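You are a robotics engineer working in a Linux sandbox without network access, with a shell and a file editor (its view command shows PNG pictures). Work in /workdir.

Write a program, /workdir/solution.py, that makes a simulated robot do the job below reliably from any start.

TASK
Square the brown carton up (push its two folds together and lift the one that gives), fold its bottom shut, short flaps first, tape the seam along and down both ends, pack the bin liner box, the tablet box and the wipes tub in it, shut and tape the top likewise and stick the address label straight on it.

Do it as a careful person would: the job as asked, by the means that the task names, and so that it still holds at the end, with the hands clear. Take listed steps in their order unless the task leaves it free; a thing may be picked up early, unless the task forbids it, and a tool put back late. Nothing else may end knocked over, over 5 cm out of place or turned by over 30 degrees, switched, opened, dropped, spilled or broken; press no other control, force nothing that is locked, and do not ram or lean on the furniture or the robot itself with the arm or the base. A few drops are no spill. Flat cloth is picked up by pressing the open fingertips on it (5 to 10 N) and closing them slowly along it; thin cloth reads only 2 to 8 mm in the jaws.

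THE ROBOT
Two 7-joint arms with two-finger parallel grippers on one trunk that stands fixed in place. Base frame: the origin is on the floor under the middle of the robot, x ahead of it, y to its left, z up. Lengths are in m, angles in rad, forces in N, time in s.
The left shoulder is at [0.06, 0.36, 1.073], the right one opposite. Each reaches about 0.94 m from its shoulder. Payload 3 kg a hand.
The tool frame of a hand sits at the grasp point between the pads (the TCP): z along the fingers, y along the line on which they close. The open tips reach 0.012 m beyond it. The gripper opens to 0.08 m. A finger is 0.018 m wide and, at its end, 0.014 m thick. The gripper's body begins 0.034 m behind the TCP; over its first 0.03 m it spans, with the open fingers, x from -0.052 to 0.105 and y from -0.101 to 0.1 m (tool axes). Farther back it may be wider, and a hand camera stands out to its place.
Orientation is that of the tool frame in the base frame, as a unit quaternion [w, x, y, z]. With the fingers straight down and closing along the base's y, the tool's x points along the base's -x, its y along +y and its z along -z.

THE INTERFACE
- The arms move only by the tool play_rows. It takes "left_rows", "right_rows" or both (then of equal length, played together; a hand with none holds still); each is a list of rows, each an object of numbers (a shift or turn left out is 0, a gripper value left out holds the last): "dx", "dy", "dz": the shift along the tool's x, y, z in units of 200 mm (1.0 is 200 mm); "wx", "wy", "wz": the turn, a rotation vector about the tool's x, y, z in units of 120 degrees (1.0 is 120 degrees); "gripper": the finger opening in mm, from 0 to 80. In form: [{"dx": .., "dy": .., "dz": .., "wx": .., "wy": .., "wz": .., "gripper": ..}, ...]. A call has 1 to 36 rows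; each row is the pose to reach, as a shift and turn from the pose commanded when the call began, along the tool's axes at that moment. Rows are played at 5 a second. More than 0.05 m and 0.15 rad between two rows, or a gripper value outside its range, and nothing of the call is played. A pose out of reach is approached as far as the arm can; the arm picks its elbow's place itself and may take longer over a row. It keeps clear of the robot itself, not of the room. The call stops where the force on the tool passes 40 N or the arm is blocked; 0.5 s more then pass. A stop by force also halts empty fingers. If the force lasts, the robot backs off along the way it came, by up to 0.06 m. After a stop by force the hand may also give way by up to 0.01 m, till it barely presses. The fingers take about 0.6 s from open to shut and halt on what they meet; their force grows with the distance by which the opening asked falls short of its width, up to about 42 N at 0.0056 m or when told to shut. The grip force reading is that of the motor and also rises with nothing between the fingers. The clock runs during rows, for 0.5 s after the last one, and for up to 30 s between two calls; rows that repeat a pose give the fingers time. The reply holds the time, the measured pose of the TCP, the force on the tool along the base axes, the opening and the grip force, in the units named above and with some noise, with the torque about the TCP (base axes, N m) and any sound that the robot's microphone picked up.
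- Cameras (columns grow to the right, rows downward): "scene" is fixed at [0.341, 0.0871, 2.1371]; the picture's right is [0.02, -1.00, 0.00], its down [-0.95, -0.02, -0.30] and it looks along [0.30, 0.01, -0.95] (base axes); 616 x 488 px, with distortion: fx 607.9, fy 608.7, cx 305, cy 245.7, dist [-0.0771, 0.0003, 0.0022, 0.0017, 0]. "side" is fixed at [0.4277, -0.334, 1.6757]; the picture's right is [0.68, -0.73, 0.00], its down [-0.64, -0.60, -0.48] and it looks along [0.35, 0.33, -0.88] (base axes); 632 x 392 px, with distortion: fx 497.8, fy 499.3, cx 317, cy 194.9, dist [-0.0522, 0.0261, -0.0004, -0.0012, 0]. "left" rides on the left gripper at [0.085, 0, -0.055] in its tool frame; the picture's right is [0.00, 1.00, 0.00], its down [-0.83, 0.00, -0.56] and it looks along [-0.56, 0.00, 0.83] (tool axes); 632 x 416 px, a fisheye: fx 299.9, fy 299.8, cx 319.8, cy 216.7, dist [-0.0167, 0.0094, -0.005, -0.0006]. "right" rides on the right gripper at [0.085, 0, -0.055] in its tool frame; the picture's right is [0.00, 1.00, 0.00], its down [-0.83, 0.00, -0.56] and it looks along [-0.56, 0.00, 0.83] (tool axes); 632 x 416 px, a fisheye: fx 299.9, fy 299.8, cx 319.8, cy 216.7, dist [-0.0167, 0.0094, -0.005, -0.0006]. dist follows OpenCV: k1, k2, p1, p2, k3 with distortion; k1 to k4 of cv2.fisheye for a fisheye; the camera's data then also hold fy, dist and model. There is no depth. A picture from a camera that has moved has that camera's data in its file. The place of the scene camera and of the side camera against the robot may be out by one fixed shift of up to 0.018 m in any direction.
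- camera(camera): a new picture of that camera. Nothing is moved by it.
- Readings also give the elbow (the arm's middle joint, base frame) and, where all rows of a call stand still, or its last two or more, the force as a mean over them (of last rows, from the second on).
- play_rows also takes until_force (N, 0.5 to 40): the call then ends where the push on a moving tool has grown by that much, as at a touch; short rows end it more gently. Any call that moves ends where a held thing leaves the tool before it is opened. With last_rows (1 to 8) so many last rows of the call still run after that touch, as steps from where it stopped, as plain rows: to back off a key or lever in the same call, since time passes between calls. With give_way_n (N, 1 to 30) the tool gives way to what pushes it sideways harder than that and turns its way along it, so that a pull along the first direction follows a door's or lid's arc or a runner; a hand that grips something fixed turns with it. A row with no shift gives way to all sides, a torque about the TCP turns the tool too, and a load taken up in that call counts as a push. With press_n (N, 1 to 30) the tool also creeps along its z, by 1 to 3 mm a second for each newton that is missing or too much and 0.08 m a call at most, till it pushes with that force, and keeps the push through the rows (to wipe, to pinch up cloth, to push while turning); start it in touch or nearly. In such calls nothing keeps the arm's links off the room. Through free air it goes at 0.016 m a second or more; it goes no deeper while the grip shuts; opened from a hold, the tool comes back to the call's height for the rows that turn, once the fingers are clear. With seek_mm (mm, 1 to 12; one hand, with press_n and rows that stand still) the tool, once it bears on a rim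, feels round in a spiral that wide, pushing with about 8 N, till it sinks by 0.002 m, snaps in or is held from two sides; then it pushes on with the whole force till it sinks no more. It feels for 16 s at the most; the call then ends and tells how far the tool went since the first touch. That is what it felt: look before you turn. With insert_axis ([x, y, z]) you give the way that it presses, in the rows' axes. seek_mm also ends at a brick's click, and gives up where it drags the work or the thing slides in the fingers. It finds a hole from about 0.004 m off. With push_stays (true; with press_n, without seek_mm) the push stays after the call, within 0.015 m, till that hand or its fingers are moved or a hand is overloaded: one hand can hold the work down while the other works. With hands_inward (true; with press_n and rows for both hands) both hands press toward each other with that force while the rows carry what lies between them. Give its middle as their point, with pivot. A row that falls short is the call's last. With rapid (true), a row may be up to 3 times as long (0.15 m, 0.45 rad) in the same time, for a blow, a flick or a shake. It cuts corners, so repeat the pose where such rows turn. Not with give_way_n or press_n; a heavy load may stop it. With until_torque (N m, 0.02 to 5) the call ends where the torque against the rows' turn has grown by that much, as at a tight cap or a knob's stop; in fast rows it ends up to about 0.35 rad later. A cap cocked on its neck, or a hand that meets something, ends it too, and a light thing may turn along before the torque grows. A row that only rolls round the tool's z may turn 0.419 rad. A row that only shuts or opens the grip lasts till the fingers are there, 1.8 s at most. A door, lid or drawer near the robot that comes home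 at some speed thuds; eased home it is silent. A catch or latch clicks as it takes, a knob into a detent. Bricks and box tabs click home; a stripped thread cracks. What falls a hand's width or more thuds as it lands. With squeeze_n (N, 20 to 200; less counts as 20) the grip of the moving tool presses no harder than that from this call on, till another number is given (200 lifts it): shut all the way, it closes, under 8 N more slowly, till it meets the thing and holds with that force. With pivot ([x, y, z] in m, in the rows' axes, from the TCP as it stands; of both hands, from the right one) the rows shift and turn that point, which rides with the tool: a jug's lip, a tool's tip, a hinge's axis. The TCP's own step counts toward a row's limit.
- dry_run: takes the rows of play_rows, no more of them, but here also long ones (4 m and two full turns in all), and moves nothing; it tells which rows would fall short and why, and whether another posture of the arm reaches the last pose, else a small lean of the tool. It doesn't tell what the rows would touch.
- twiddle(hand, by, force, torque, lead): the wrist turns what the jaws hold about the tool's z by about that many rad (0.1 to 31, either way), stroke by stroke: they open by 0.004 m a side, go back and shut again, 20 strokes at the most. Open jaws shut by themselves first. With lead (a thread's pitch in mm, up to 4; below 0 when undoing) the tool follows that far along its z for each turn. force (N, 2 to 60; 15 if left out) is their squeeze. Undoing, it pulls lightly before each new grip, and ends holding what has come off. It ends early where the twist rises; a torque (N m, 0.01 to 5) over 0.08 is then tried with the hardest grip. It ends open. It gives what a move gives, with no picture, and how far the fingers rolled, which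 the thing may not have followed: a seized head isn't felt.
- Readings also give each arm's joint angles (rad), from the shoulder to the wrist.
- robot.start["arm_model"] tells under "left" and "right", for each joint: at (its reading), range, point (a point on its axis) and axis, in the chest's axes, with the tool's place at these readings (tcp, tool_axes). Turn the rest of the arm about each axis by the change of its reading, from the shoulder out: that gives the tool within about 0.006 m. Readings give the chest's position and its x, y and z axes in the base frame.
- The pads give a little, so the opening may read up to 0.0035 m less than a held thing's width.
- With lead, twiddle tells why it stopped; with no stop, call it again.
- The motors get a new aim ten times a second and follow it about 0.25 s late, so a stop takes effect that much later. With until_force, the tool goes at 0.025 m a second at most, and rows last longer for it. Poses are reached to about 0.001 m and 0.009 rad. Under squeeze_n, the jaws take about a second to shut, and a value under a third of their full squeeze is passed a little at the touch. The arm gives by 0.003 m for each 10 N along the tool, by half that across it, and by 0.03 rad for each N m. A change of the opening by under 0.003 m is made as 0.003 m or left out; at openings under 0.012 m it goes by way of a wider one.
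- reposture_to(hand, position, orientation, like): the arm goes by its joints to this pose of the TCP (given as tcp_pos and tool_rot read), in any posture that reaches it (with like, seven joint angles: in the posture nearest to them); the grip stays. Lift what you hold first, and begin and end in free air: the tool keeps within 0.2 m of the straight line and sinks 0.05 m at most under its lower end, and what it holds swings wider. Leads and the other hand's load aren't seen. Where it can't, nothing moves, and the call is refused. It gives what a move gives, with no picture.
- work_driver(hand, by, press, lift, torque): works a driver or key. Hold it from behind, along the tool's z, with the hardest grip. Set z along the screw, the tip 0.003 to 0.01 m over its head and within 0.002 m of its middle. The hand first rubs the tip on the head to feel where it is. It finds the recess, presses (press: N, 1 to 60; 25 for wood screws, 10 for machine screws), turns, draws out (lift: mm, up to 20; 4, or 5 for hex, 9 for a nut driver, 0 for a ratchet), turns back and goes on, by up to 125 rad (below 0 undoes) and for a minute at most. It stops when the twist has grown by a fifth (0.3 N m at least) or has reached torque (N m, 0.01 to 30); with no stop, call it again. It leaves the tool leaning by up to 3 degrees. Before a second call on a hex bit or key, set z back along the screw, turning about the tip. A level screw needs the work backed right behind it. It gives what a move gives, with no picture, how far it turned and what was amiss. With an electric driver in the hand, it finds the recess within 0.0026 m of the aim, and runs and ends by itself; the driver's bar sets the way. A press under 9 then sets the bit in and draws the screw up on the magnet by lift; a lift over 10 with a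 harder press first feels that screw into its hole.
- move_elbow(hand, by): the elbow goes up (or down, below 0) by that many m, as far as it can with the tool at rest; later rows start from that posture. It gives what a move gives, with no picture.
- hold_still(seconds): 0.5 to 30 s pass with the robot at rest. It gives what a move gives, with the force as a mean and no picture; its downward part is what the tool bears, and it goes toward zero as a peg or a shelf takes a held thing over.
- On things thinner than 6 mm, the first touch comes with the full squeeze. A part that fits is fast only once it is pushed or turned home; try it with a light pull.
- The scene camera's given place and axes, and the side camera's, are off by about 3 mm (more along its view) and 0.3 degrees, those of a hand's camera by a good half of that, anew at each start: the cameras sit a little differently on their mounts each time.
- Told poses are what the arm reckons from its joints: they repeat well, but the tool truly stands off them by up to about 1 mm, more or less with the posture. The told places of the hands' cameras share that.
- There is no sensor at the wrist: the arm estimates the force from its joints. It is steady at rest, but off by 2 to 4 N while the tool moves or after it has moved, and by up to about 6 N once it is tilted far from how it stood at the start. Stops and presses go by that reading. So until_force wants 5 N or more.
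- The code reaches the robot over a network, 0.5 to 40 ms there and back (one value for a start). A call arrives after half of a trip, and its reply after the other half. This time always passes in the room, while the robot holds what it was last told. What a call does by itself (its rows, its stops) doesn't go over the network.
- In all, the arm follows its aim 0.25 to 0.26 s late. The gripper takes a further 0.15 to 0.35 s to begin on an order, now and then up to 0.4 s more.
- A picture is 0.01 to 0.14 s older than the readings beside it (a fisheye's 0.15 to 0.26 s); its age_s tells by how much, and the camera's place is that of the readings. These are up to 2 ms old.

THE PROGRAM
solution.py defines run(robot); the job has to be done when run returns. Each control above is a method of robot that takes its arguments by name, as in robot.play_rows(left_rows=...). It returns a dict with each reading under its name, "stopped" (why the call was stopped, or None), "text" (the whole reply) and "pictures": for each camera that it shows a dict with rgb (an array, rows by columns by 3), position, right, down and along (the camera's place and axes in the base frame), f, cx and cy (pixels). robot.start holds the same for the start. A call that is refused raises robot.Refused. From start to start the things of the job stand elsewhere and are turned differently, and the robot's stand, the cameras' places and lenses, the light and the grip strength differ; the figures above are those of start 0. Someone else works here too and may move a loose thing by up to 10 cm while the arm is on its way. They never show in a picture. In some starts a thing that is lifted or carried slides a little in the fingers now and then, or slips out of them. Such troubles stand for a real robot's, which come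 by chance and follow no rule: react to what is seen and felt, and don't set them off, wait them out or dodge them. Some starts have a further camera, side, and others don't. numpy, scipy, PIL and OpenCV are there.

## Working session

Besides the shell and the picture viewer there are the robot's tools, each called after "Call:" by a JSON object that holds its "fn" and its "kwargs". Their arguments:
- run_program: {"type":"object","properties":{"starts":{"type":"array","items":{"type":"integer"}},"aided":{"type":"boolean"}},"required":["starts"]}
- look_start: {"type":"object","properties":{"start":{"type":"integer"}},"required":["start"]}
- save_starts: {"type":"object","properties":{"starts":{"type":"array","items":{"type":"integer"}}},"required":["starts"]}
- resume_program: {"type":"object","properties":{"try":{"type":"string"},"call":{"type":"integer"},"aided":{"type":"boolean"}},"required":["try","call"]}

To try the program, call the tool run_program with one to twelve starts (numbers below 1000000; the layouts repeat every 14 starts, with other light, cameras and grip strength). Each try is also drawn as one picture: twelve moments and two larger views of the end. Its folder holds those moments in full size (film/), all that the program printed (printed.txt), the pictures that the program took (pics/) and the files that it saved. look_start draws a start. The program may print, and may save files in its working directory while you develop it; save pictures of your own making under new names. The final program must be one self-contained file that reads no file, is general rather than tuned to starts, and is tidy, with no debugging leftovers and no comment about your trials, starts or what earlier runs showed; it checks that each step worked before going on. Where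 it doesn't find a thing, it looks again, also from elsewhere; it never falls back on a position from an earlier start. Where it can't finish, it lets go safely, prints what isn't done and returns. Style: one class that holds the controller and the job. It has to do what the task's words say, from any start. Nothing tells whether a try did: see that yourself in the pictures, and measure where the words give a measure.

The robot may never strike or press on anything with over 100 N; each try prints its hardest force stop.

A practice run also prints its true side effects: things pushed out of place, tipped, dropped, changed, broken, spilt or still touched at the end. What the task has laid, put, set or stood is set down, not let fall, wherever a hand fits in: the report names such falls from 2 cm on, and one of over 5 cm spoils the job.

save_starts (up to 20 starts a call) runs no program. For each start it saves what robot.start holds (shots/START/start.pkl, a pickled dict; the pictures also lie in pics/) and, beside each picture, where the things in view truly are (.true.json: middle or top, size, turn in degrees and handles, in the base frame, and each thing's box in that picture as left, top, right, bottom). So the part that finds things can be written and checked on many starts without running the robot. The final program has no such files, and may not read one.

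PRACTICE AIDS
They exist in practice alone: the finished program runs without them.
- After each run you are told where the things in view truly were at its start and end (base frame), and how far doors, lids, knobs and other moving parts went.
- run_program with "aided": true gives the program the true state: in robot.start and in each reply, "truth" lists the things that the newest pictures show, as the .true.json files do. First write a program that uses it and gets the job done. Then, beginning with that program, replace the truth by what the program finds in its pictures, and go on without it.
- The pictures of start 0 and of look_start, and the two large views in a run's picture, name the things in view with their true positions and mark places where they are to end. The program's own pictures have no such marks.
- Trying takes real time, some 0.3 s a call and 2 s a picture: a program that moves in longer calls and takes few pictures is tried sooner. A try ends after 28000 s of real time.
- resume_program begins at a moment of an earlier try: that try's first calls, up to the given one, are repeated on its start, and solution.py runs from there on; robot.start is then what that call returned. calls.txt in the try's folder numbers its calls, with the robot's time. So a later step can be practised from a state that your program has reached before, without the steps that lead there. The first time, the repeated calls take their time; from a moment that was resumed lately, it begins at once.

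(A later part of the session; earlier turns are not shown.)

```bash
cd /workdir; cat > dev/a.py <<'E'
import pickle, json, numpy as np
for s in range(14):
    d=pickle.load(open(f'shots/{s}/start.pkl','rb'))
    seen={}
    for c in d['pictures']:
        for t in json.load(open(f'shots/{s}/pics/000_{c}.true.json'))['things']:
            seen[t['name']]=t
    o=f'{s} '
    for n in ['brown carton','brown carton inside','address label','bin liner box','tablet box','wipes tub']:
        t=seen.get(n)
        o+= f"{n[-5:]} {t.get('centre',t.get('top'))[:2]} {t['yaw']:.0f} | " if t else 'none |'
    print(o, [seen[n] for n in seen if 'carton' not in n and n not in ['address label','bin liner box','tablet box','wipes tub']], list(d['pictures']))
E
python3 dev/a.py
python3 -c "
from PIL import Image
W=Image.new('RGB',(1800,1000))
W.paste(Image.open('shots/9/pics/000_scene.png').crop((130,0,420,215)).resize((1160,860),Image.LANCZOS),(0,0))
W.paste(Image.open('shots/9/pics/000_scene.png').crop((430,0,580,160)).resize((600,640),Image.LANCZOS),(1180,0))
W.save('dev/v.png')"
```

```text
0 arton [0.74, 0.025] -90 | nside [0.695, 0.025] -90 | label [0.875, 0.31] -90 | r box [0.708, 0.396] 97 | t box [0.768, 0.261] -127 | s tub [0.607, 0.333] 42 |  [] ['scene', 'right', 'left', 'side']
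1 arton [0.74, 0.025] -90 | nside [0.695, 0.025] -90 | label [0.875, 0.31] -90 | r box [0.655, 0.329] 119 | t box [0.798, 0.194] -126 | s tub [0.719, 0.227] 177 |  [] ['scene', 'right', 'left', 'side']
2 arton [0.668, -0.035] -60 | nside [0.629, -0.057] -60 | label [0.853, 0.32] -87 | r box [0.729, 0.339] 157 | t box [0.764, 0.22] -75 | s tub [0.843, 0.211] 99 |  [] ['scene', 'right', 'left', 'side']
3 arton [0.652, -0.002] 74 | nside [0.695, -0.014] 74 | label [0.928, 0.32] -101 | r box [0.676, 0.429] -156 | t box [0.818, 0.35] 46 | s tub [0.628, 0.339] -97 |  [] ['scene', 'right', 'left', 'side']
4 arton [0.739, 0.019] -110 | nside [0.697, 0.035] -110 | label [0.88, 0.338] -78 | r box [0.675, 0.335] 75 | t box [0.761, 0.21] -21 | s tub [0.634, 0.221] -86 |  [] ['scene', 'right', 'left', 'side']
5 arton [0.705, 0.005] -93 | nside [0.661, 0.008] -93 | label [0.857, 0.331] -60 | r box [0.695, 0.293] 153 | t box [0.928, 0.144] 61 | s tub [0.607, 0.204] -92 |  [{'name': 'red tape gun', 'centre': [0.758, -0.416, 0.779], 'size': [0.307, 0.125, 0.058], 'yaw': 24.0, 'tilt': 0, 'foot_top_z': [0.75, 0.808], 'handles': [[0.68, -0.47, 0.779]], 'box': [178, 75, 254, 133]}] ['scene', 'right', 'left', 'side']
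6 arton [0.646, 0.101] -79 | nside [0.603, 0.092] -79 | label [0.831, 0.295] -81 | r box [0.702, 0.341] 162 | t box [0.812, 0.156] -143 | s tub [0.591, 0.268] -71 |  [] ['scene', 'right', 'left', 'side']
7 none |nside [0.678, 0.037] -96 | label [0.775, 0.393] -63 | r box [0.742, 0.263] -175 | t box [0.892, 0.251] 127 | s tub [0.637, 0.224] 139 |  [{'name': 'red tape gun', 'centre': [0.809, -0.4, 0.779], 'size': [0.307, 0.125, 0.058], 'yaw': 21.0, 'tilt': 0, 'foot_top_z': [0.75, 0.808], 'handles': [[0.727, -0.449, 0.779]], 'box': [461, 294, 580, 396]}] ['scene', 'right', 'left', 'side']
8 arton [0.653, 0.035] -91 | nside [0.608, 0.035] -91 | label [0.791, 0.294] -88 | r box [0.627, 0.339] -10 | t box [0.71, 0.445] -8 | s tub [0.618, 0.255] -163 |  [] ['scene', 'right', 'left', 'side']
9 arton [0.732, -0.021] -92 | nside [0.688, -0.019] -92 | label [0.935, 0.221] -111 | r box [0.76, 0.286] -50 | t box [0.76, 0.159] 72 | s tub [0.586, 0.172] -101 |  [] ['scene', 'right', 'left', 'side']
10 arton [0.668, -0.026] -93 | nside [0.623, -0.024] -93 | label [0.851, 0.253] -91 | r box [0.742, 0.334] -53 | t box [0.717, 0.171] -47 | s tub [0.622, 0.192] -139 |  [] ['scene', 'right', 'left', 'side']
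11 arton [0.683, 0.018] -90 | nside [0.639, 0.019] -90 | label [0.875, 0.31] -90 | r box [0.695, 0.217] -25 | t box [0.757, 0.425] -90 | s tub [0.592, 0.198] 127 |  [] ['scene', 'right', 'left', 'side']
12 none |nside [0.643, 0.052] -94 | label [0.917, 0.241] -97 | r box [0.84, 0.412] -102 | t box [0.767, 0.232] -97 | s tub [0.628, 0.227] -112 |  [] ['scene', 'right', 'left', 'side']
13 arton [0.711, -0.105] -83 | nside [0.667, -0.11] -83 | label [0.953, 0.193] -68 | r box [0.743, 0.15] 139 | t box [0.583, 0.156] 70 | s tub [0.654, 0.302] -14 |  [] ['scene', 'right', 'left', 'side']
```

View /workdir/dev/v.png

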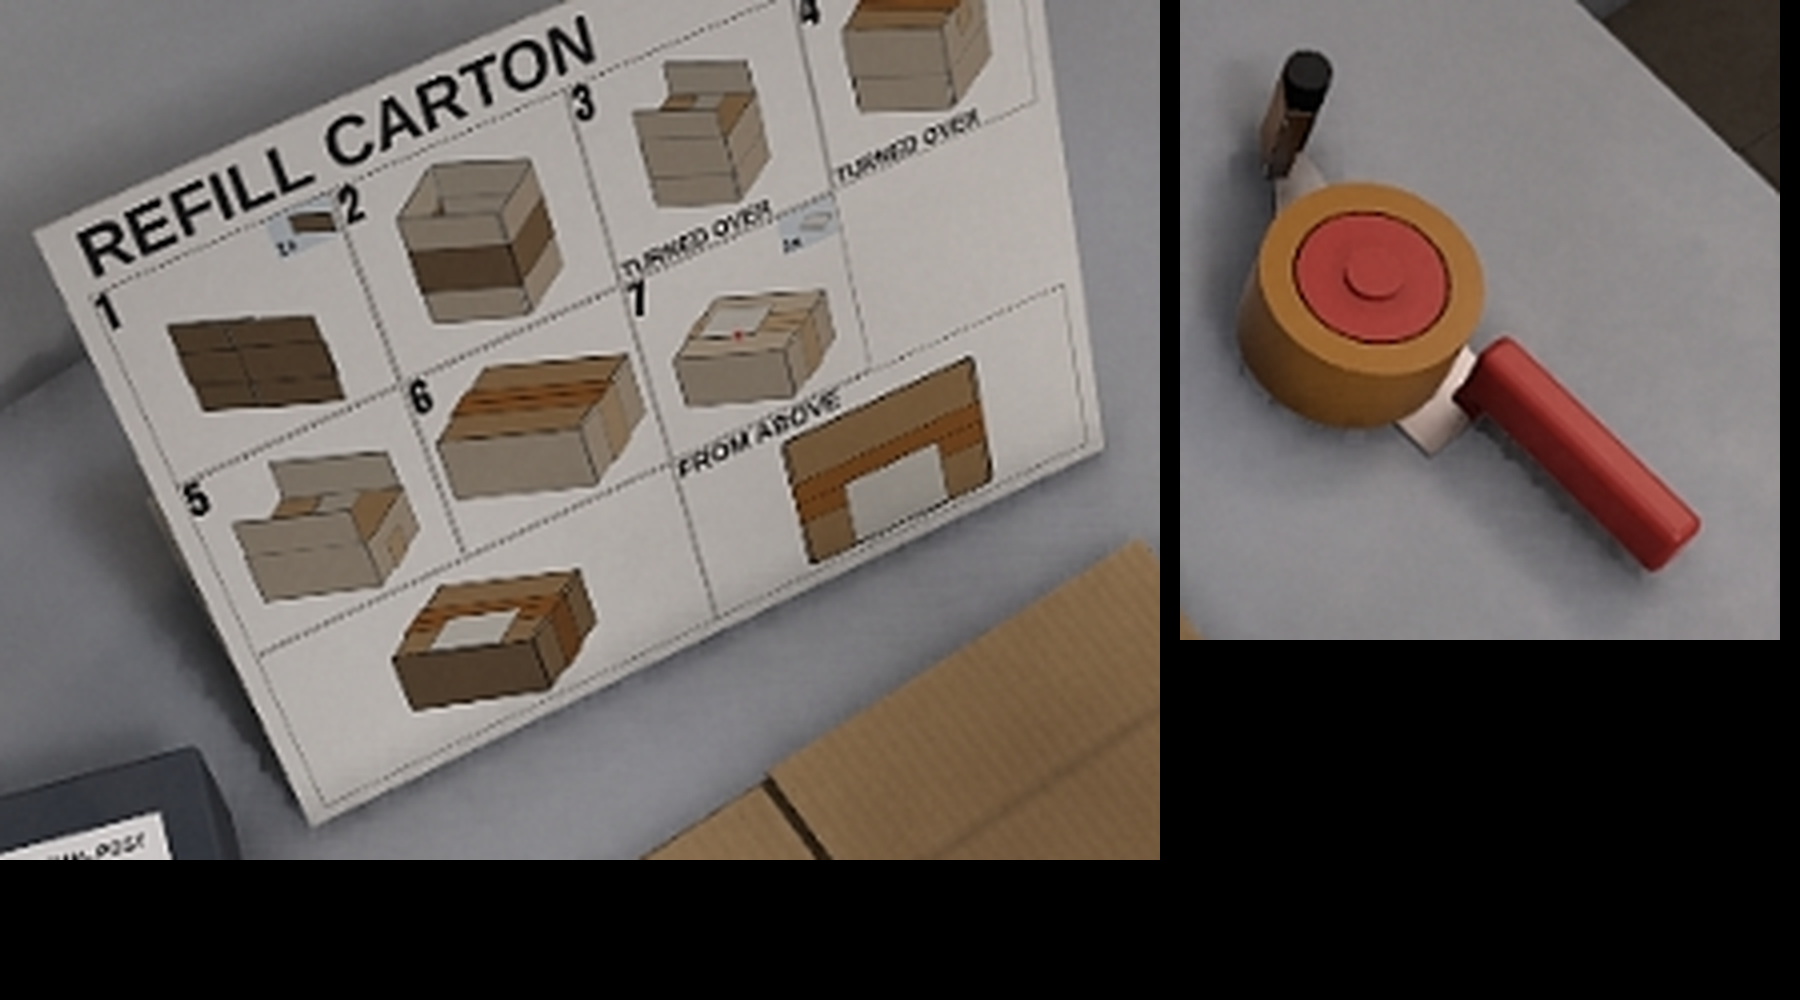

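```bash
cd /workdir; cat > dev/lib.py <<'E'
import numpy as np, cv2, pickle, time
from scipy.spatial.transform import Rotation as Rot, Slerp
np.set_printoptions(precision=4, suppress=True, linewidth=200)
A=np.array
def unit(v):
    v=np.asarray(v,float); return v/np.linalg.norm(v)
def rx(d): return Rot.from_euler('x',d,degrees=True).as_matrix()
def ry(d): return Rot.from_euler('y',d,degrees=True).as_matrix()
def rz(d): return Rot.from_euler('z',d,degrees=True).as_matrix()
DOWN=np.diag([-1.,1,-1])
def frame(z,x=None,y=None):
    z=unit(z)
    if x is not None:
        x=unit(A(x,float)-z*np.dot(x,z)); y=np.cross(z,x)
    else:
        y=unit(A(y,float)-z*np.dot(y,z)); x=np.cross(y,z)
    return np.column_stack([x,y,z])
def qmat(q): return Rot.from_quat([q[1],q[2],q[3],q[0]]).as_matrix()
def mquat(R):
    q=Rot.from_matrix(R).as_quat(); return [float(q[3]),float(q[0]),float(q[1]),float(q[2])]
def rvec(R): return Rot.from_matrix(R).as_rotvec()
CAMP=A([0.085,0,-0.055]); CAMA=unit([-0.5637,0,0.826])
L,R_='left','right'
class Bot:
    def __init__(s,robot):
        s.robot=robot; s.last=robot.start; s.cmd={}; s.grip={}; s.n=0; s.log=[]
        for h in (L,R_):
            s.cmd[h]=s.pose(h); s.grip[h]=None
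    def pose(s,h):
        return A(s.last[h+'_tcp_pos'],float), qmat(s.last[h+'_tool_rot'])
    def force(s,h): return A(s.last[h+'_force'])
    def width(s,h): return s.last[h+'_gripper_width']
    def show(s,tag='',hs=(L,R_)):
        for h in hs:
            p,R=s.pose(h)
            print(f"{tag} t={s.last['time']:.1f} {h[0]} p={p} err={(p-s.cmd[h][0])*1000} F={s.force(h)} T={A(s.last[h+'_ft_torque'])} w={s.width(h):.4f} q={np.round(s.last[h+'_joint angles'],2)} st={s.last['stopped']}")
        for l in s.last['text'].split('\n'):
            if not l.startswith(('left_','right_','time','chest','truth')): print('   >>',l[:300])
    def take(s,r):
        s.last=r; return r
    def path(s,paths,grips=None,**kw):
        """paths: hand -> list of (p,R) rows (absolute)"""
        n=max(len(v) for v in paths.values()); grips=grips or {}
        for a in range(0,n,36):
            args={}
            for h,ps in paths.items():
                p0,R0=s.cmd[h]; rows=[]
                for i in range(a,min(n,a+36)):
                    p,R=ps[min(i,len(ps)-1)]
                    d=R0.T@(p-p0)/0.2; w=rvec(R0.T@R)/np.radians(120)
                    row=dict(dx=d[0],dy=d[1],dz=d[2],wx=w[0],wy=w[1],wz=w[2])
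                    g=grips.get(h)
                    if g is not None: row['gripper']=g[min(i,len(g)-1)] if isinstance(g,(list,np.ndarray)) else g
                    rows.append({k:float(v) for k,v in row.items()})
                args[h+'_rows']=rows
            r=s.take(s.robot.play_rows(**args,**kw))
            for h,ps in paths.items():
                s.cmd[h]=ps[min(a+35,n-1,len(ps)-1)]
                if r['stopped'] or 'press_n' in kw or 'give_way_n' in kw: s.cmd[h]=s.pose(h)
            if r['stopped']: break
        return r
    def interp(s,a,b,n):
        w=rvec(a[1].T@b[1])
        return [(a[0]+(b[0]-a[0])*t,a[1]@Rot.from_rotvec(w*t).as_matrix()) for t in np.arange(1,n+1)/n]
    def steps(s,a,b,v,w): return max(1,int(np.ceil(max(np.linalg.norm(b[0]-a[0])/v,np.linalg.norm(rvec(a[1].T@b[1]))/w))))
    def move(s,goals,v=0.035,w=0.13,grips=None,**kw):
        """goals: hand -> (p,R) or list of them"""
        paths={}
        for h,g in goals.items():
            if isinstance(g,tuple): g=[g]
            cur=s.cmd[h]; ps=[]
            for p,R in g:
                b=(cur[0] if p is None else A(p,float),cur[1] if R is None else R)
                ps+=s.interp(cur,b,s.steps(cur,b,v,w)); cur=b
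            paths[h]=ps
        return s.path(paths,grips,**kw)
    def go(s,h,p=None,R=None,g=None,**kw): return s.move({h:(p,R)},grips={h:g} if g is not None else None,**kw)
    def by(s,h,d,**kw): return s.go(h,s.cmd[h][0]+A(d),**kw)
    def jaw(s,h,g,n=1,**kw): return s.path({h:[s.cmd[h]]*n},{h:g},**kw)
    def pic(s,c,tag=None):
        r=s.take(s.robot.camera(camera=c)); pc=r['pictures'][c]
        s.n+=1; name=f"p{s.n:02d}_{c}" + (f'_{tag}' if tag else '')
        pickle.dump(dict(pic=pc,truth=r.get('truth'),reply={k:v for k,v in r.items() if k not in('pictures','truth')}),open(name+'.pkl','wb'))
        return pc
    def campose(s,eye,at,up=(0,0,1)):
        """tool pose with the hand camera at eye looking at `at`; up: the picture's down direction (fingers side)"""
        al=unit(A(at,float)-A(eye,float))
        Rc=frame(al,y=up); Rt=frame(CAMA,x=(0,1,0))
        R=Rc@Rt.T
        return A(eye,float)-R@CAMP,R
    def truth(s):
        t=s.last.get('truth')
        if isinstance(t,dict): t=t.get('things',t)
        return {x['name']:x for x in (t or [])}
E
cat > dev/mk.sh <<'E'
#!/bin/bash
cd /workdir; cat dev/lib.py "$@" > solution.py
E
chmod +x dev/mk.sh
cat > dev/e1.py <<'E'
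def run(robot):
    b=Bot(robot)
    print(type(robot.start.get('truth')), robot.start.get('truth'))
    print([m for m in dir(robot) if not m.startswith('_')])
    t0=time.time()
    b.move({R_:([0.62,-0.02,1.0],rz(0)@ry(-20)@DOWN), L:([0.78,0.33,0.93],DOWN)}); b.show('a'); print(b.last['text'], list(b.last['pictures']))
    b.pic(R_,'card'); b.pic(L,'label')
    b.move({R_:([0.82,-0.05,0.98],ry(-25)@DOWN), L:([0.80,0.31,0.87],ry(-30)@DOWN)}); b.show('a')
    b.pic(R_,'card'); b.pic(L,'label')
    b.move({R_:[([0.7,-0.2,1.0],DOWN),([0.72,-0.4,0.95],ry(30)@DOWN)]}); b.show('b'); b.pic(R_,'gun')
    b.move({R_:[([0.8,-0.4,0.88],ry(20)@DOWN)]}); b.show('b'); b.pic(R_,'gun')
    b.move({R_:[([0.82,-0.33,0.86],rz(-90)@ry(-10)@DOWN)]}); b.show('b'); b.pic(R_,'gun')
    b.move({R_:[([0.80,-0.4,0.95],DOWN),([0.80,-0.46,0.86],rz(90)@ry(-10)@DOWN)]}); b.show('b'); b.pic(R_,'gun')
    b.pic('scene'); b.pic('side')
    print(time.time()-t0)
E
dev/mk.sh dev/e1.py
```

```text
(no output)
```

Call:
{"fn": "run_program", "kwargs": {"starts": [0], "aided": true}}

```text
start 0: the program ran to its end; ended at 21 s after 16 calls; force stops 0; side effects: none; picture: runs/002_start0/film.png
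truly, at the start (base frame, m): brown carton middle [0.74, 0.025, 0.752], turned -90.0 degrees; bin liner box middle [0.708, 0.396, 0.772], turned 97.0 degrees; brown carton inside top [0.695, 0.025, 0.828], turned -90.0 degrees; tablet box middle [0.768, 0.261, 0.775], turned -127.0 degrees; wipes tub middle [0.607, 0.333, 0.785], turned 42.0 degrees; address label middle [0.875, 0.31, 0.825], turned -90.0 degrees; brown carton back bottom flap middle [0.651, -0.125, 0.761], turned to 0.0 degrees (shut 90.0, open 0.0); brown carton front bottom flap middle [0.651, 0.025, 0.752], turned to 0.0 degrees (shut 90.0, open 0.0); brown carton left bottom flap middle [0.655, 0.06, 0.758], turned to 0.0 degrees (shut 90.0, open 0.0)
truly, at the end (base frame, m): brown carton middle [0.74, 0.025, 0.752], turned -90.0 degrees; bin liner box middle [0.708, 0.396, 0.772], turned 97.0 degrees; brown carton inside top [0.695, 0.025, 0.828], turned -90.0 degrees; tablet box middle [0.768, 0.261, 0.775], turned -127.0 degrees; wipes tub middle [0.607, 0.333, 0.785], turned 42.0 degrees; address label middle [0.875, 0.31, 0.825], turned -90.0 degrees; red tape gun middle [0.749, -0.386, 0.779], turned 10.0 degrees; label feeder middle [0.901, 0.31, 0.787], turned -90.0 degrees; brown carton left top flap middle [0.825, 0.06, 0.758], turned to 0.0 degrees (shut 90.0, open 0.0); brown carton left wall middle [0.74, 0.06, 0.758], turned to 2.0 degrees (shut 90.0, open 0.0); brown carton left bottom flap middle [0.655, 0.06, 0.758], turned to 0.0 degrees (shut 90.0, open 0.0); brown carton front top flap middle [0.829, 0.025, 0.752], turned to 0.0 degrees (shut 90.0, open 0.0); brown carton right wall middle [0.74, -0.16, 0.754], turned to 2.0 degrees (shut 90.0, open 0.0); brown carton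 right top flap middle [0.825, -0.16, 0.754], turned to -0.0 degrees (shut 90.0, open 0.0); brown carton front bottom flap middle [0.651, 0.025, 0.752], turned to 0.0 degrees (shut 90.0, open 0.0); brown carton right bottom flap middle [0.655, -0.16, 0.754], turned to -0.0 degrees (shut 90.0, open 0.0)
truly, parts that move: brown carton back bottom flap turns from 90 (shut) to 0 (open) degrees: 0 at the start, 0 to 0 on the way, 0 at the end; brown carton front bottom flap turns from 90 (shut) to 0 (open) degrees: 0 at the start, 0 to 0 on the way, 0 at the end; brown carton left bottom flap turns from 90 (shut) to 0 (open) degrees: 0 at the start, 0 to 0 on the way, 0 at the end; brown carton left wall turns from 90 (shut) to 0 (open) degrees: 2 at the start, 2 to 2 on the way, 2 at the end; brown carton back wall turns from 90 (shut) to 0 (open) degrees: 178 at the start, 178 to 178 on the way, 178 at the end; brown carton left top flap turns from 90 (shut) to 0 (open) degrees: 0 at the start, 0 to 0 on the way, 0 at the end; brown carton front top flap turns from 90 (shut) to 0 (open) degrees: 0 at the start, 0 to 0 on the way, 0 at the end; brown carton back top flap turns from 90 (shut) to 0 (open) degrees: 0 at the start, 0 to 0 on the way, 0 at the end
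89, 1.988, -0.372, 0.614, 0.84]
right_elbow: [0.2019, -0.2772, 1.3549]
left joints allow a turn about the tool's z of: [4.014, -2.269]
right joints allow a turn about the tool's z of: [1.396, -4.712]
chest position: [-0.0001, 0.0001, 1.073]
chest axes: [[1.0, 0.0, 0.0], [0.0, 1.0, 0.0], [0.0, 0.0, 1.0]] []
a t=5.8 l p=[0.8004 0.3098 0.8699] err=[ 0.4 -0.2 -0.1] F=[-0.8 -0.7  1.8] T=[-0.03  0.05 -0.02] w=0.0800 q=[ 0.06  0.7  -0.01  1.8  -0.17  0.13  0.22] st=None
a t=5.8 r p=[ 0.82   -0.0504  0.9801] err=[ 0.  -0.4  0.1] F=[-1.9 -0.5 -0.4] T=[-0.01 -0.16  0.07] w=0.0800 q=[ 0.37  0.78  0.06  1.26 -0.32  0.72  0.6 ] st=None
   >> left joints allow a turn about the tool's z of: [4.538, -2.618]
   >> right joints allow a turn about the tool's z of: [1.92, -4.538]
b t=9.5 l p=[0.8002 0.31   0.8702] err=[0.2 0.  0.2] F=[ 0.4 -1.1  0.2] T=[0.14 0.07 0.03] w=0.0800 q=[ 0.06  0.7  -0.01  1.8  -0.17  0.13  0.22] st=None
b t=9.5 r p=[ 0.7197 -0.3993  0.951 ] err=[-0.3  0.7  1. ] F=[ 0.7 -0.7 -0.2] T=[ 0.11 -0.09 -0.01] w=0.0800 q=[-0.08  0.88  0.05  1.   -0.06  1.78 -0.04] st=None
   >> right joints allow a turn about the tool's z of: [2.269, -3.84]
b t=11.6 l p=[0.8001 0.31   0.8702] err=[0.1 0.  0.2] F=[ 0.4 -0.9  1.8] T=[0.1  0.08 0.02] w=0.0800 q=[ 0.06  0.7  -0.01  1.8  -0.17  0.13  0.22] st=None
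b t=11.6 r p=[ 0.7783 -0.4002  0.897 ] err=[-21.7  -0.2  17. ] F=[ 0.   0.  -0.3] T=[ 0.15 -0.09 -0.04] w=0.0800 q=[-0.06  1.23  0.03  0.51 -0.05  1.8  -0.05] st=None
   >> right hand out of reach, approached as far as the arm can: row 4 (row 4: the arm is stretched; short by 0.028 m and 0.035 rad)
   >> right joints allow a turn about the tool's z of: [2.094, -3.665]
b t=14.8 l p=[0.8002 0.3099 0.8702] err=[ 0.2 -0.1  0.2] F=[ 0.2 -0.3  2.3] T=[ 0.08  0.05 -0.05] w=0.0800 q=[ 0.06  0.7  -0.01  1.8  -0.17  0.13  0.22] st=None
b t=14.8 r p=[ 0.7975 -0.3306  0.8765] err=[-22.5  -0.6  16.5] F=[ 0.2  0.5 -0.2] T=[-0.13 -0.15 -0.04] w=0.0800 q=[ 0.29  0.88 -0.31  1.28  0.08  1.08  1.61] st=None
   >> right joints allow a turn about the tool's z of: [0.698, -5.585]
b t=20.8 l p=[0.8002 0.3098 0.8702] err=[ 0.2 -0.2  0.2] F=[ 0.7 -0.7  2.9] T=[ 0.02  0.14 -0.01] w=0.0800 q=[ 0.06  0.7  -0.01  1.8  -0.17  0.13  0.22] st=None
b t=20.8 r p=[ 0.7773 -0.4607  0.8777] err=[-22.7  -0.7  17.7] F=[-0.6  0.  -0.1] T=[-0.01 -0.12  0.14] w=0.0800 q=[-0.41  0.83  0.32  1.35 -0.08  1.06 -1.7 ] st=None
   >> right joints allow a turn about the tool's z of: [4.014, -2.269]
18.60908532142639
```

```bash
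cd /workdir; ls runs/002_start0 runs/002_start0/pics runs/002_start0/film; head -c 3000 runs/002_start0/printed.txt; cat runs/002_start0/calls.txt | head -20 | cut -c1-200
cat > dev/mont.py <<'E'
import sys,glob,os
from PIL import Image, ImageDraw
# usage: mont.py cols scale files...
cols=int(sys.argv[1]); sc=float(sys.argv[2]); fs=sys.argv[3:]
ims=[Image.open(f).convert('RGB') for f in fs]
w=int(max(i.width for i in ims)*sc); h=int(max(i.height for i in ims)*sc)
rows=(len(ims)+cols-1)//cols
W=Image.new('RGB',(w*cols,h*rows))
for k,(im,f) in enumerate(zip(ims,fs)):
    im=im.resize((int(im.width*sc),int(im.height*sc)),Image.LANCZOS); ImageDraw.Draw(im).text((4,4),os.path.basename(f),fill=(255,255,0))
    W.paste(im,((k%cols)*w,(k//cols)*h))
W.save('/workdir/dev/v.png')
E
```

```text
runs/002_start0:
calls.txt
film
film.png
p01_right_card.pkl
p02_left_label.pkl
p03_right_card.pkl
p04_left_label.pkl
p05_right_gun.pkl
p06_right_gun.pkl
p07_right_gun.pkl
p08_right_gun.pkl
p09_scene.pkl
p10_side.pkl
pics
printed.txt
solution.py

runs/002_start0/film:
00_0s.png
01_0s.png
02_6s.png
03_6s.png
04_12s.png
05_12s.png
06_21s.png
07_21s.png
08_21s.png
09_21s.png
10_21s.png
11_21s.png

runs/002_start0/pics:
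000_left.json
000_left.png
000_right.json
000_right.png
000_scene.json
000_scene.png
000_side.json
000_side.png
002_right.json
002_right.png
003_left.json
003_left.png
006_right.json
006_right.png
007_left.json
007_left.png
009_right.json
009_right.png
012_right.json
012_right.png
014_right.json
014_right.png
017_right.json
017_right.png
018_scene.json
018_scene.png
019_side.json
019_side.png
<class 'list'> [{'name': 'brown carton', 'centre': [0.74, 0.025, 0.752], 'size': [0.22, 0.101, 0.004], 'yaw': -90.0, 'tilt': 0, 'foot_top_z': [0.75, 0.753]}, {'name': 'bin liner box', 'centre': [0.708, 0.396, 0.772], 'size': [0.105, 0.045, 0.045], 'yaw': 97.0, 'tilt': 0, 'foot_top_z': [0.75, 0.795]}, {'name': 'brown carton inside', 'top': [0.695, 0.025, 0.828], 'size': [0.208, 0.138], 'yaw': -90.0}, {'name': 'tablet box', 'centre': [0.768, 0.261, 0.775], 'size': [0.075, 0.042, 0.05], 'yaw': -127.0, 'tilt': 0, 'foot_top_z': [0.75, 0.8]}, {'name': 'wipes tub', 'centre': [0.607, 0.333, 0.785], 'size': [0.048, 0.048, 0.071], 'yaw': 42.0, 'tilt': 0, 'foot_top_z': [0.75, 0.821]}, {'name': 'address label', 'centre': [0.875, 0.31, 0.825], 'size': [0.076, 0.114, 0.0], 'yaw': -90.0, 'tilt': 0, 'foot_top_z': [0.824, 0.826]}, {'name': 'brown carton back bottom flap', 'centre': [0.651, -0.125, 0.761], 'handles': [[0.621, -0.161, 0.761]], 'moves': 'turns', 'axis': [0.0, -1.0, 0.0], 'pivot': [0.689, -0.125, 0.761], 'now': 0.0, 'shut_open': [90.0, 0.0]}, {'name': 'brown carton front bottom flap', 'centre': [0.651, 0.025, 0.752], 'handles': [[0.621, 0.061, 0.752]], 'moves': 'turns', 'axis': [0.0, 1.0, 0.0], 'pivot': [0.689, 0.025, 0.752], 'now': 0.0, 'shut_open': [90.0, 0.0]}, {'name': 'brown carton left bottom flap', 'centre': [0.655, 0.06, 0.758], 'handles': [[0.625, 0.036, 0.759]], 'moves': 'turns',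 'axis': [0.0, -1.0, 0.03], 'pivot': [0.693, 0.06, 0.758], 'now': 0.0, 'shut_open': [90.0, 0.0]}]
['Refused', 'start']
a t=3.1 l p=[0.7803 0.33   0.931 ] err=[0.3 0.  1. ] F=[-0.7 -0.9  0.5] T=[ 0.07  0.01 -0.14] w=0.0800 q=[-0.03  0.68  0.09  1.44 -0.07  1.02  0.08] st=None
a t=3.1 r p=[ 0.6199 -0.0203  1.0001] err=[-0.1 -0.3  0.1] F=[-0.5  0.1  0. ] T=[-0.14 -0.16  0.04] w=0.0800 q=[ 0.48  0.27  0.09  1.99 -0.37  0.61  0.84] st=None
   >> left joints allow a turn about the tool's z of: [4.014, -2.269]
   >> right joints allow a turn about the tool's z of: [1.396, -4.712]
time: 3.1
left_tcp_pos: [0.7803, 0.33, 0.931]
left_tool_rot: [0.0, 0.0, 1.0, 0.0]
left_force: [-0.7, -0.9, 0.5]
left_ft_torque: [0.07, 0.01, -0.14]
left_gripper_width: 0.08
left_grip_force: 0.1
left_joint angles: [-0.028, 0.679, 0.091, 1.442, -0.066, 1.023, 0.077]
left_elbow: [0.322, 0.36, 1.2671]
right_tcp_pos: [0.6199, -0.0203, 1.0001]
right_tool_rot: [0.175, -0.001, 0.985, -0.001]
right_force: [-0.5, 0.1, 0.0]
right_ft_torque: [-0.14, -0.16, 0.04]
right_gripper_width: 0.08
right_grip_force: 0.1
right_joint angles: [0.483, 0.272, 0.089, 1.988, -0.372, 0.614, 0.84]
right_elbow: [0.2019, -0.2772, 1.3549]
left joints allow a turn about the tool's z of: [4.014, -2.269]
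right joints allow a turn about the tool's z of: [1.396, -4.712]
chest position: [-0.0001, 0.0001, 1.073]
chest axes: [[1.0, 0.0, 0.0], [0.0, 1.0, 0.0], [0.0, 0.0, 1.0]] []
a t=5.8 l p=[0.8004 0.3098 0.8699] err=[ 0.4 -0.2 -0.1] F=[-0.8 -0.7  1.8] T=[-0.03  0.05 -0.02] w=0.0800 q=[ 0.06  0.7  -0.01  1.8  -0.17  0.13  0.22] st=None
a t1 3.1 s play_rows
2 3.1 s camera
3 3.2 s camera
4 5.8 s play_rows
5 5.8 s camera
6 5.8 s camera
7 9.5 s play_rows
8 9.5 s camera
9 11.6 s play_rows
10 11.6 s camera
11 14.8 s play_rows
12 14.8 s camera
13 20.8 s play_rows
14 20.8 s camera
15 20.8 s camera
16 20.9 s camera
```

```bash
cd /workdir/runs/002_start0/pics; python3 /workdir/dev/mont.py 3 1 002_right.png 003_left.png 006_right.png 007_left.png 009_right.png 012_right.png 014_right.png 017_right.png 019_side.png
```

```text
(no output)
```

View /workdir/dev/v.png

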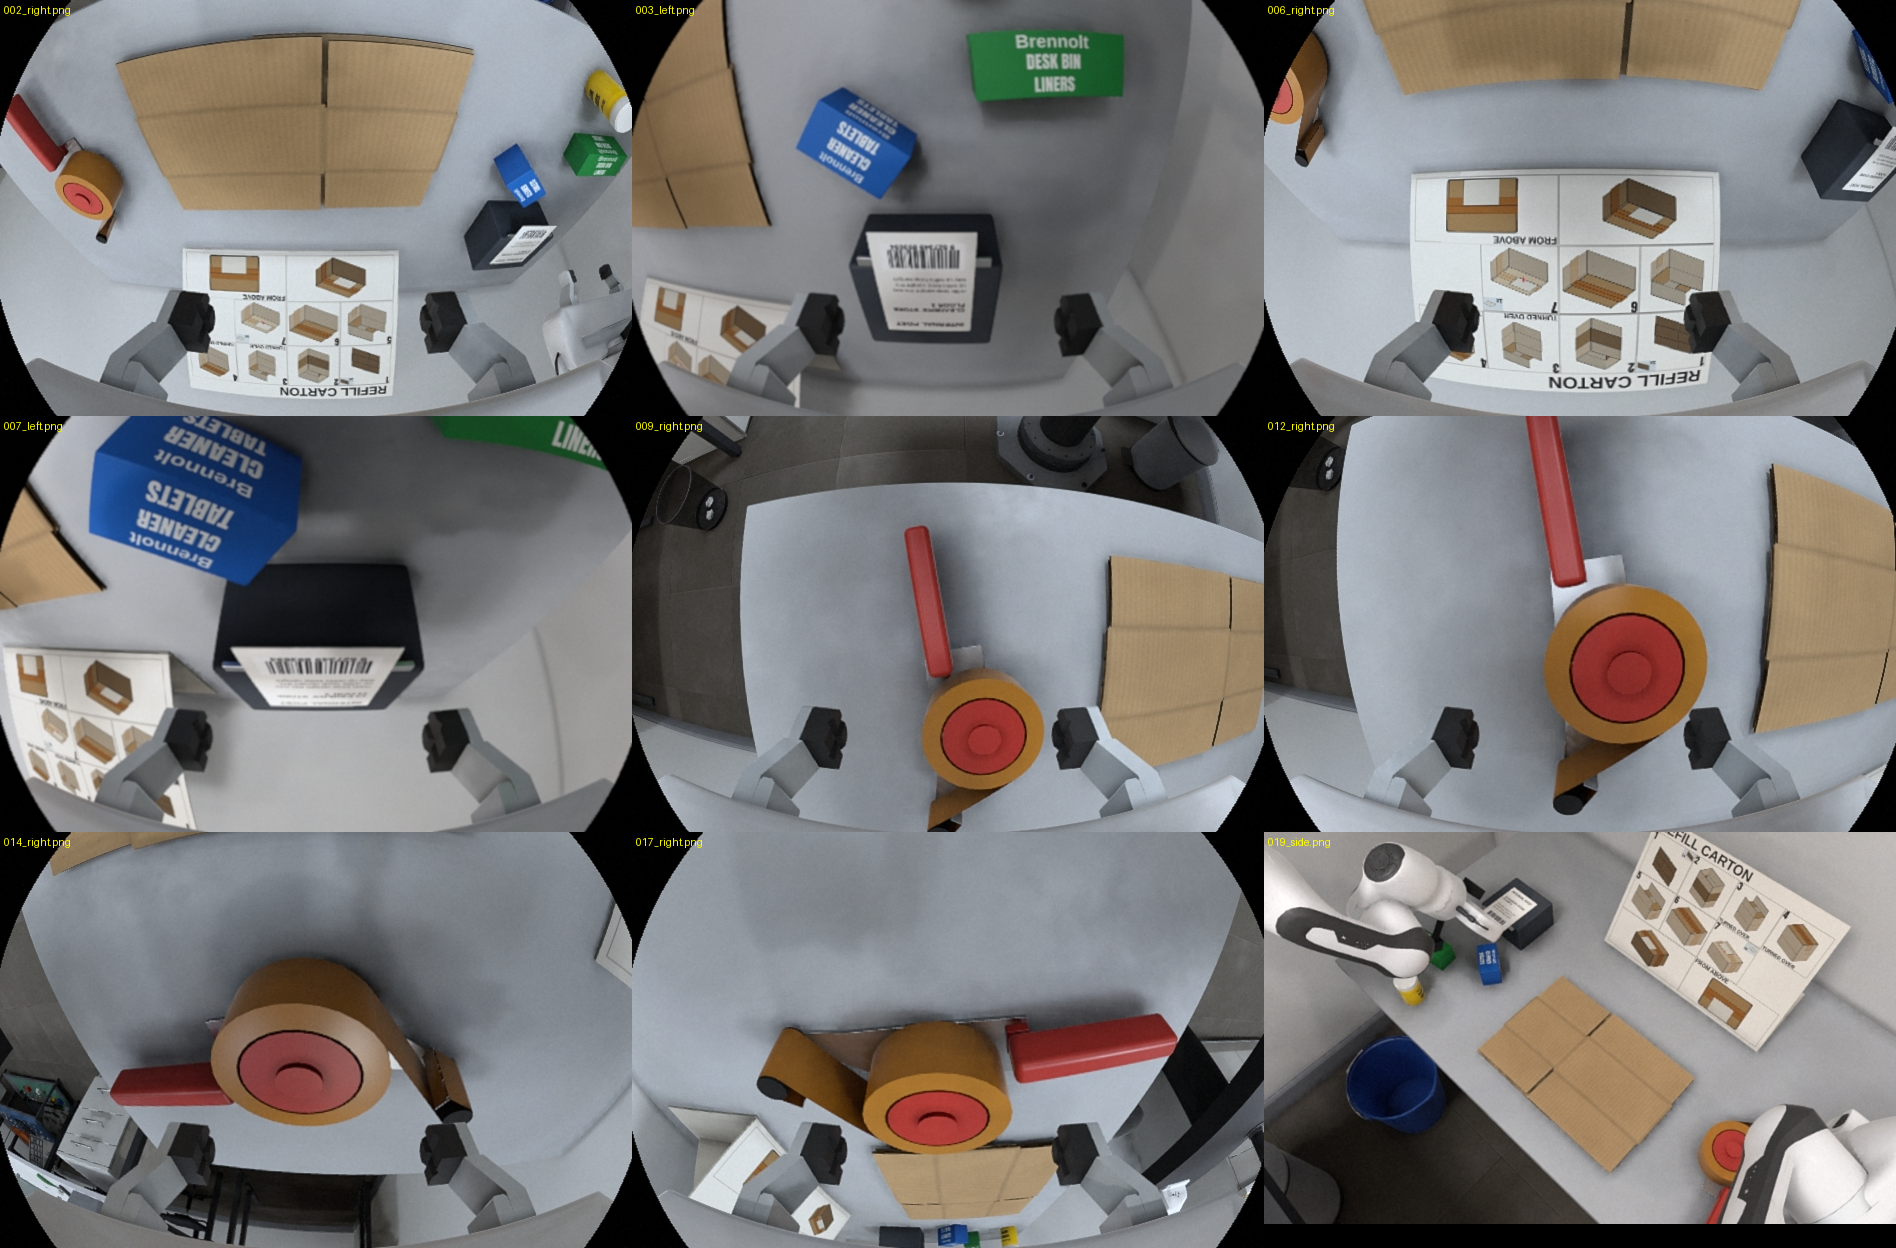

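View /workdir/runs/002_start0/film.png

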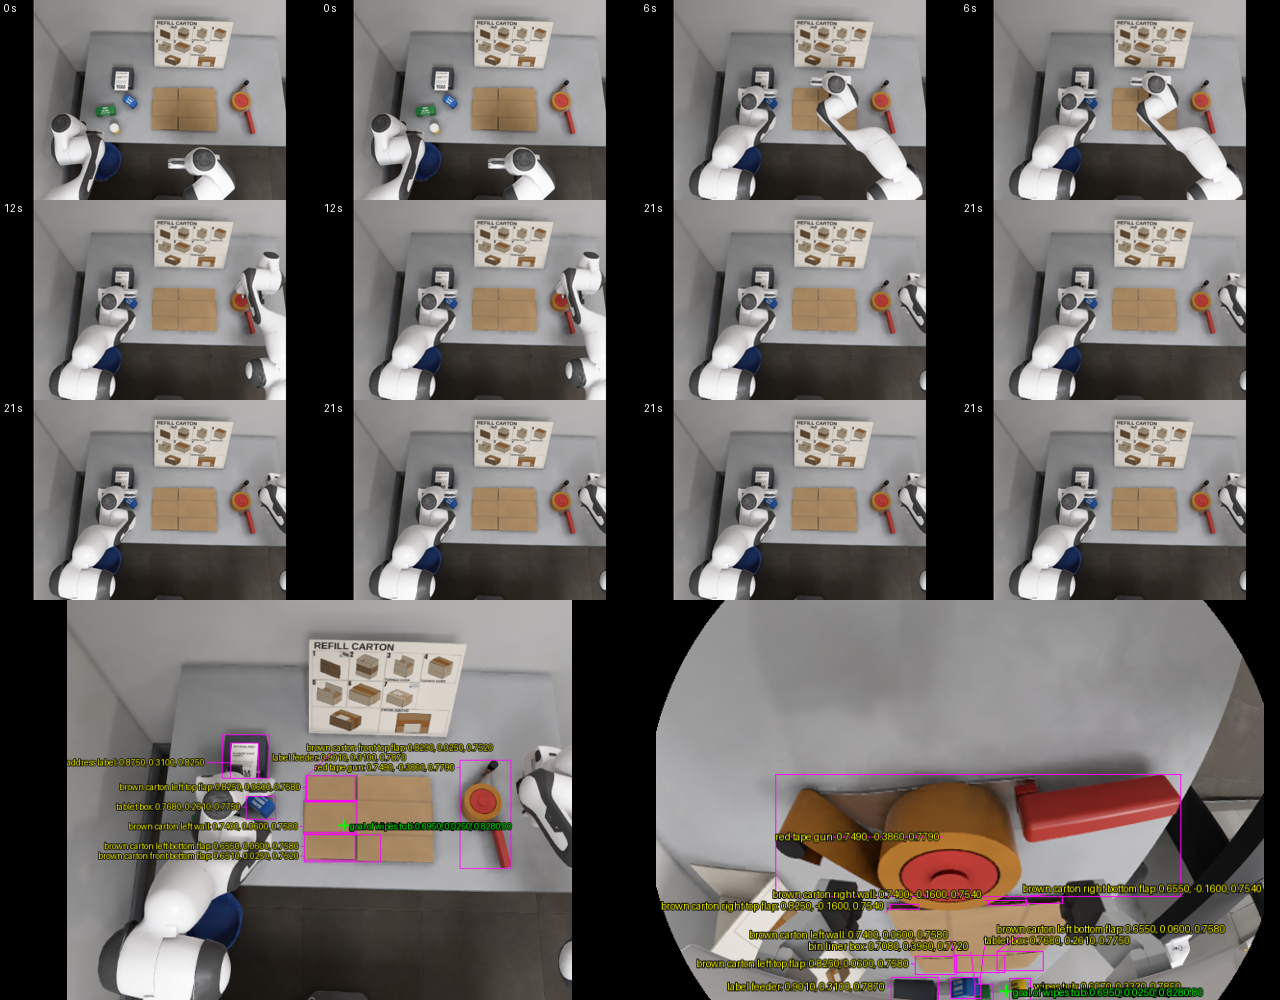

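```bash
cd /workdir; cat > dev/kin.py <<'E'
import numpy as np, pickle
from scipy.spatial.transform import Rotation as Rot
from scipy.optimize import least_squares
import sys; sys.path.insert(0,'/workdir/dev')
from lib import *
ST=pickle.load(open('/workdir/shots/0/start.pkl','rb'))
def rod(a,t):
    K=np.array([[0,-a[2],a[1]],[a[2],0,-a[0]],[-a[1],a[0],0]]); return np.eye(3)+np.sin(t)*K+(1-np.cos(t))*K@K
class Arm:
    def __init__(s,h,st=ST):
        m=st['arm_model'][h]; s.at=A(m['at']); s.rng=A(m['range']); s.pt=A(m['point'])+A(st['chest position']); s.ax=A([unit(a) for a in m['axis']])
        s.tcp=A(m['tcp'])+A(st['chest position']); s.R=A(m['tool_axes']).T
    def fk(s,q,full=False):
        R=np.eye(3); t=np.zeros(3); P=[];X=[]
        for i in range(7):
            p=R@s.pt[i]+t; a=R@s.ax[i]; P.append(p); X.append(a)
            Q=rod(a,q[i]-s.at[i]); R=Q@R; t=Q@(t-p)+p
        if full: return R@s.tcp+t,R@s.R,A(P),A(X)
        return R@s.tcp+t,R@s.R
    def ik(s,p,R,q0,it=60,margin=0.05):
        q=A(q0,float).copy(); lo=s.rng[:,0]+margin; hi=s.rng[:,1]-margin
        for _ in range(it):
            tp,tR,P,X=s.fk(q,True)
            e=np.r_[p-tp,0.3*rvec(R@tR.T)]
            if np.linalg.norm(e)<2e-4: break
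            J=np.vstack([np.cross(X,tp-P).T,0.3*X.T])
            for k in range(3):
                dq=J.T@np.linalg.solve(J@J.T+1e-4*np.eye(6),e)
                bad=((q<=lo)&(dq<0))|((q>=hi)&(dq>0))
                if not bad.any(): break
                J[:,bad]=0
            q=np.clip(q+dq*min(1,0.25/np.abs(dq).max()),lo,hi)
        return q,np.linalg.norm(e)
    def all(s,p,R,n=30,seed=0):
        rg=np.random.default_rng(seed); out=[]
        for i in range(n):
            q0=s.at.copy()+rg.normal(0,0.8,7) if i else s.at
            q,e=s.ik(p,R,np.clip(q0,s.rng[:,0]+.1,s.rng[:,1]-.1))
            if e<1e-3: out.append(q)
        return out
ARM={h:Arm(h) for h in (L,R_)}
def reach(h,p,R,n=8):
    a=ARM[h]; sols=a.all(A(p,float),R,n)
    if not sols: return None
    return max(sols,key=lambda q:np.minimum(q-a.rng[:,0],a.rng[:,1]-q).min()-0.1*np.abs(q-a.at).sum())
if __name__=='__main__':
    print(ARM[R_].fk([0.483, 0.272, 0.089, 1.988, -0.372, 0.614, 0.84]))
    for x in (0.5,0.6,0.7,0.8,0.85,0.9):
        for z in (0.76,0.85,0.95):
            print(x,z,[ reach(R_,[x,y,z],DOWN,3) is not None for y in (-0.4,-0.2,0,0.2,0.3)])
E
python3 dev/kin.py
python3 - <<'E'
import re
s=open('/workdir/dev/lib.py').read()
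s=s.replace("""if r['stopped'] or 'press_n' in kw or 'give_way_n' in kw: s.cmd[h]=s.pose(h)""","""if r['stopped'] or 'press_n' in kw or 'give_way_n' in kw or 'short by' in r['text']: s.cmd[h]=s.pose(h)""")
s=s.replace("'chest','truth'))","'chest','truth','left joints','right joints'))")
open('/workdir/dev/lib.py','w').write(s)
E
cat > dev/e1.py <<'E'
def run(robot):
    b=Bot(robot)
    b.move({R_:[([0.6,-0.35,1.0],DOWN),([0.72,-0.40,0.9],ry(10)@DOWN)]}); b.pic(R_,'gun'); print(b.truth()['red tape gun'])
    g=b.truth()['red tape gun']; hp=A(g['handles'][0])
    R=rz(g['yaw']+10)@DOWN
    b.go(R_,hp+[0,0,0.08],R); b.pic(R_,'gun')
    b.go(R_,hp+[0,0,0.0],R,v=0.02); b.pic(R_,'gun')
    b.jaw(R_,0); b.show('grip',[R_]); b.pic(R_,'gun')
    b.by(R_,[0,0,0.15]); b.show('lift',[R_]); b.take(robot.hold_still(seconds=1)); b.show('lift',[R_]); b.pic(R_,'gun')
    b.go(R_,[0.5,-0.2,0.95],rz(45)@DOWN); b.show('m',[R_]); b.pic('scene');  print(b.truth().get('red tape gun'))
    head=A([0.5,-0.2,0.95])+rz(45)@A([0.225,0,0])
    for eye,up in (([0.0,0.02,0.16],(0,-1,0)),([0.0,0.10,0.10],(0,-1,0)),([-0.05,0.13,0.03],(0,0,1)),([0.04,0.13,0.03],(0,0,1))):
        p,R=b.campose(head+eye,head,up if up[2] else (1,0,0))
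        b.go(L,p,R); b.show('look',[L]); b.pic(L,'head')
E
dev/mk.sh dev/e1.py
```

```text
(array([ 0.62  , -0.0202,  1.0011]), array([[-0.9384, -0.0014,  0.3456],
       [-0.0019,  1.    , -0.0011],
       [-0.3456, -0.0017, -0.9384]]))
0.5 0.76 [True, True, True, True, True]
0.5 0.85 [True, True, True, True, True]
0.5 0.95 [True, True, True, True, True]
0.6 0.76 [True, True, True, True, False]
0.6 0.85 [True, True, True, True, False]
0.6 0.95 [True, True, True, True, False]
0.7 0.76 [True, True, True, False, False]
0.7 0.85 [True, True, True, False, False]
0.7 0.95 [True, True, True, False, False]
0.8 0.76 [True, True, False, False, False]
0.8 0.85 [True, True, False, False, False]
0.8 0.95 [True, True, False, False, False]
0.85 0.76 [True, False, False, False, False]
0.85 0.85 [True, True, False, False, False]
0.85 0.95 [True, False, False, False, False]
0.9 0.76 [False, False, False, False, False]
0.9 0.85 [False, False, False, False, False]
0.9 0.95 [False, False, False, False, False]
```

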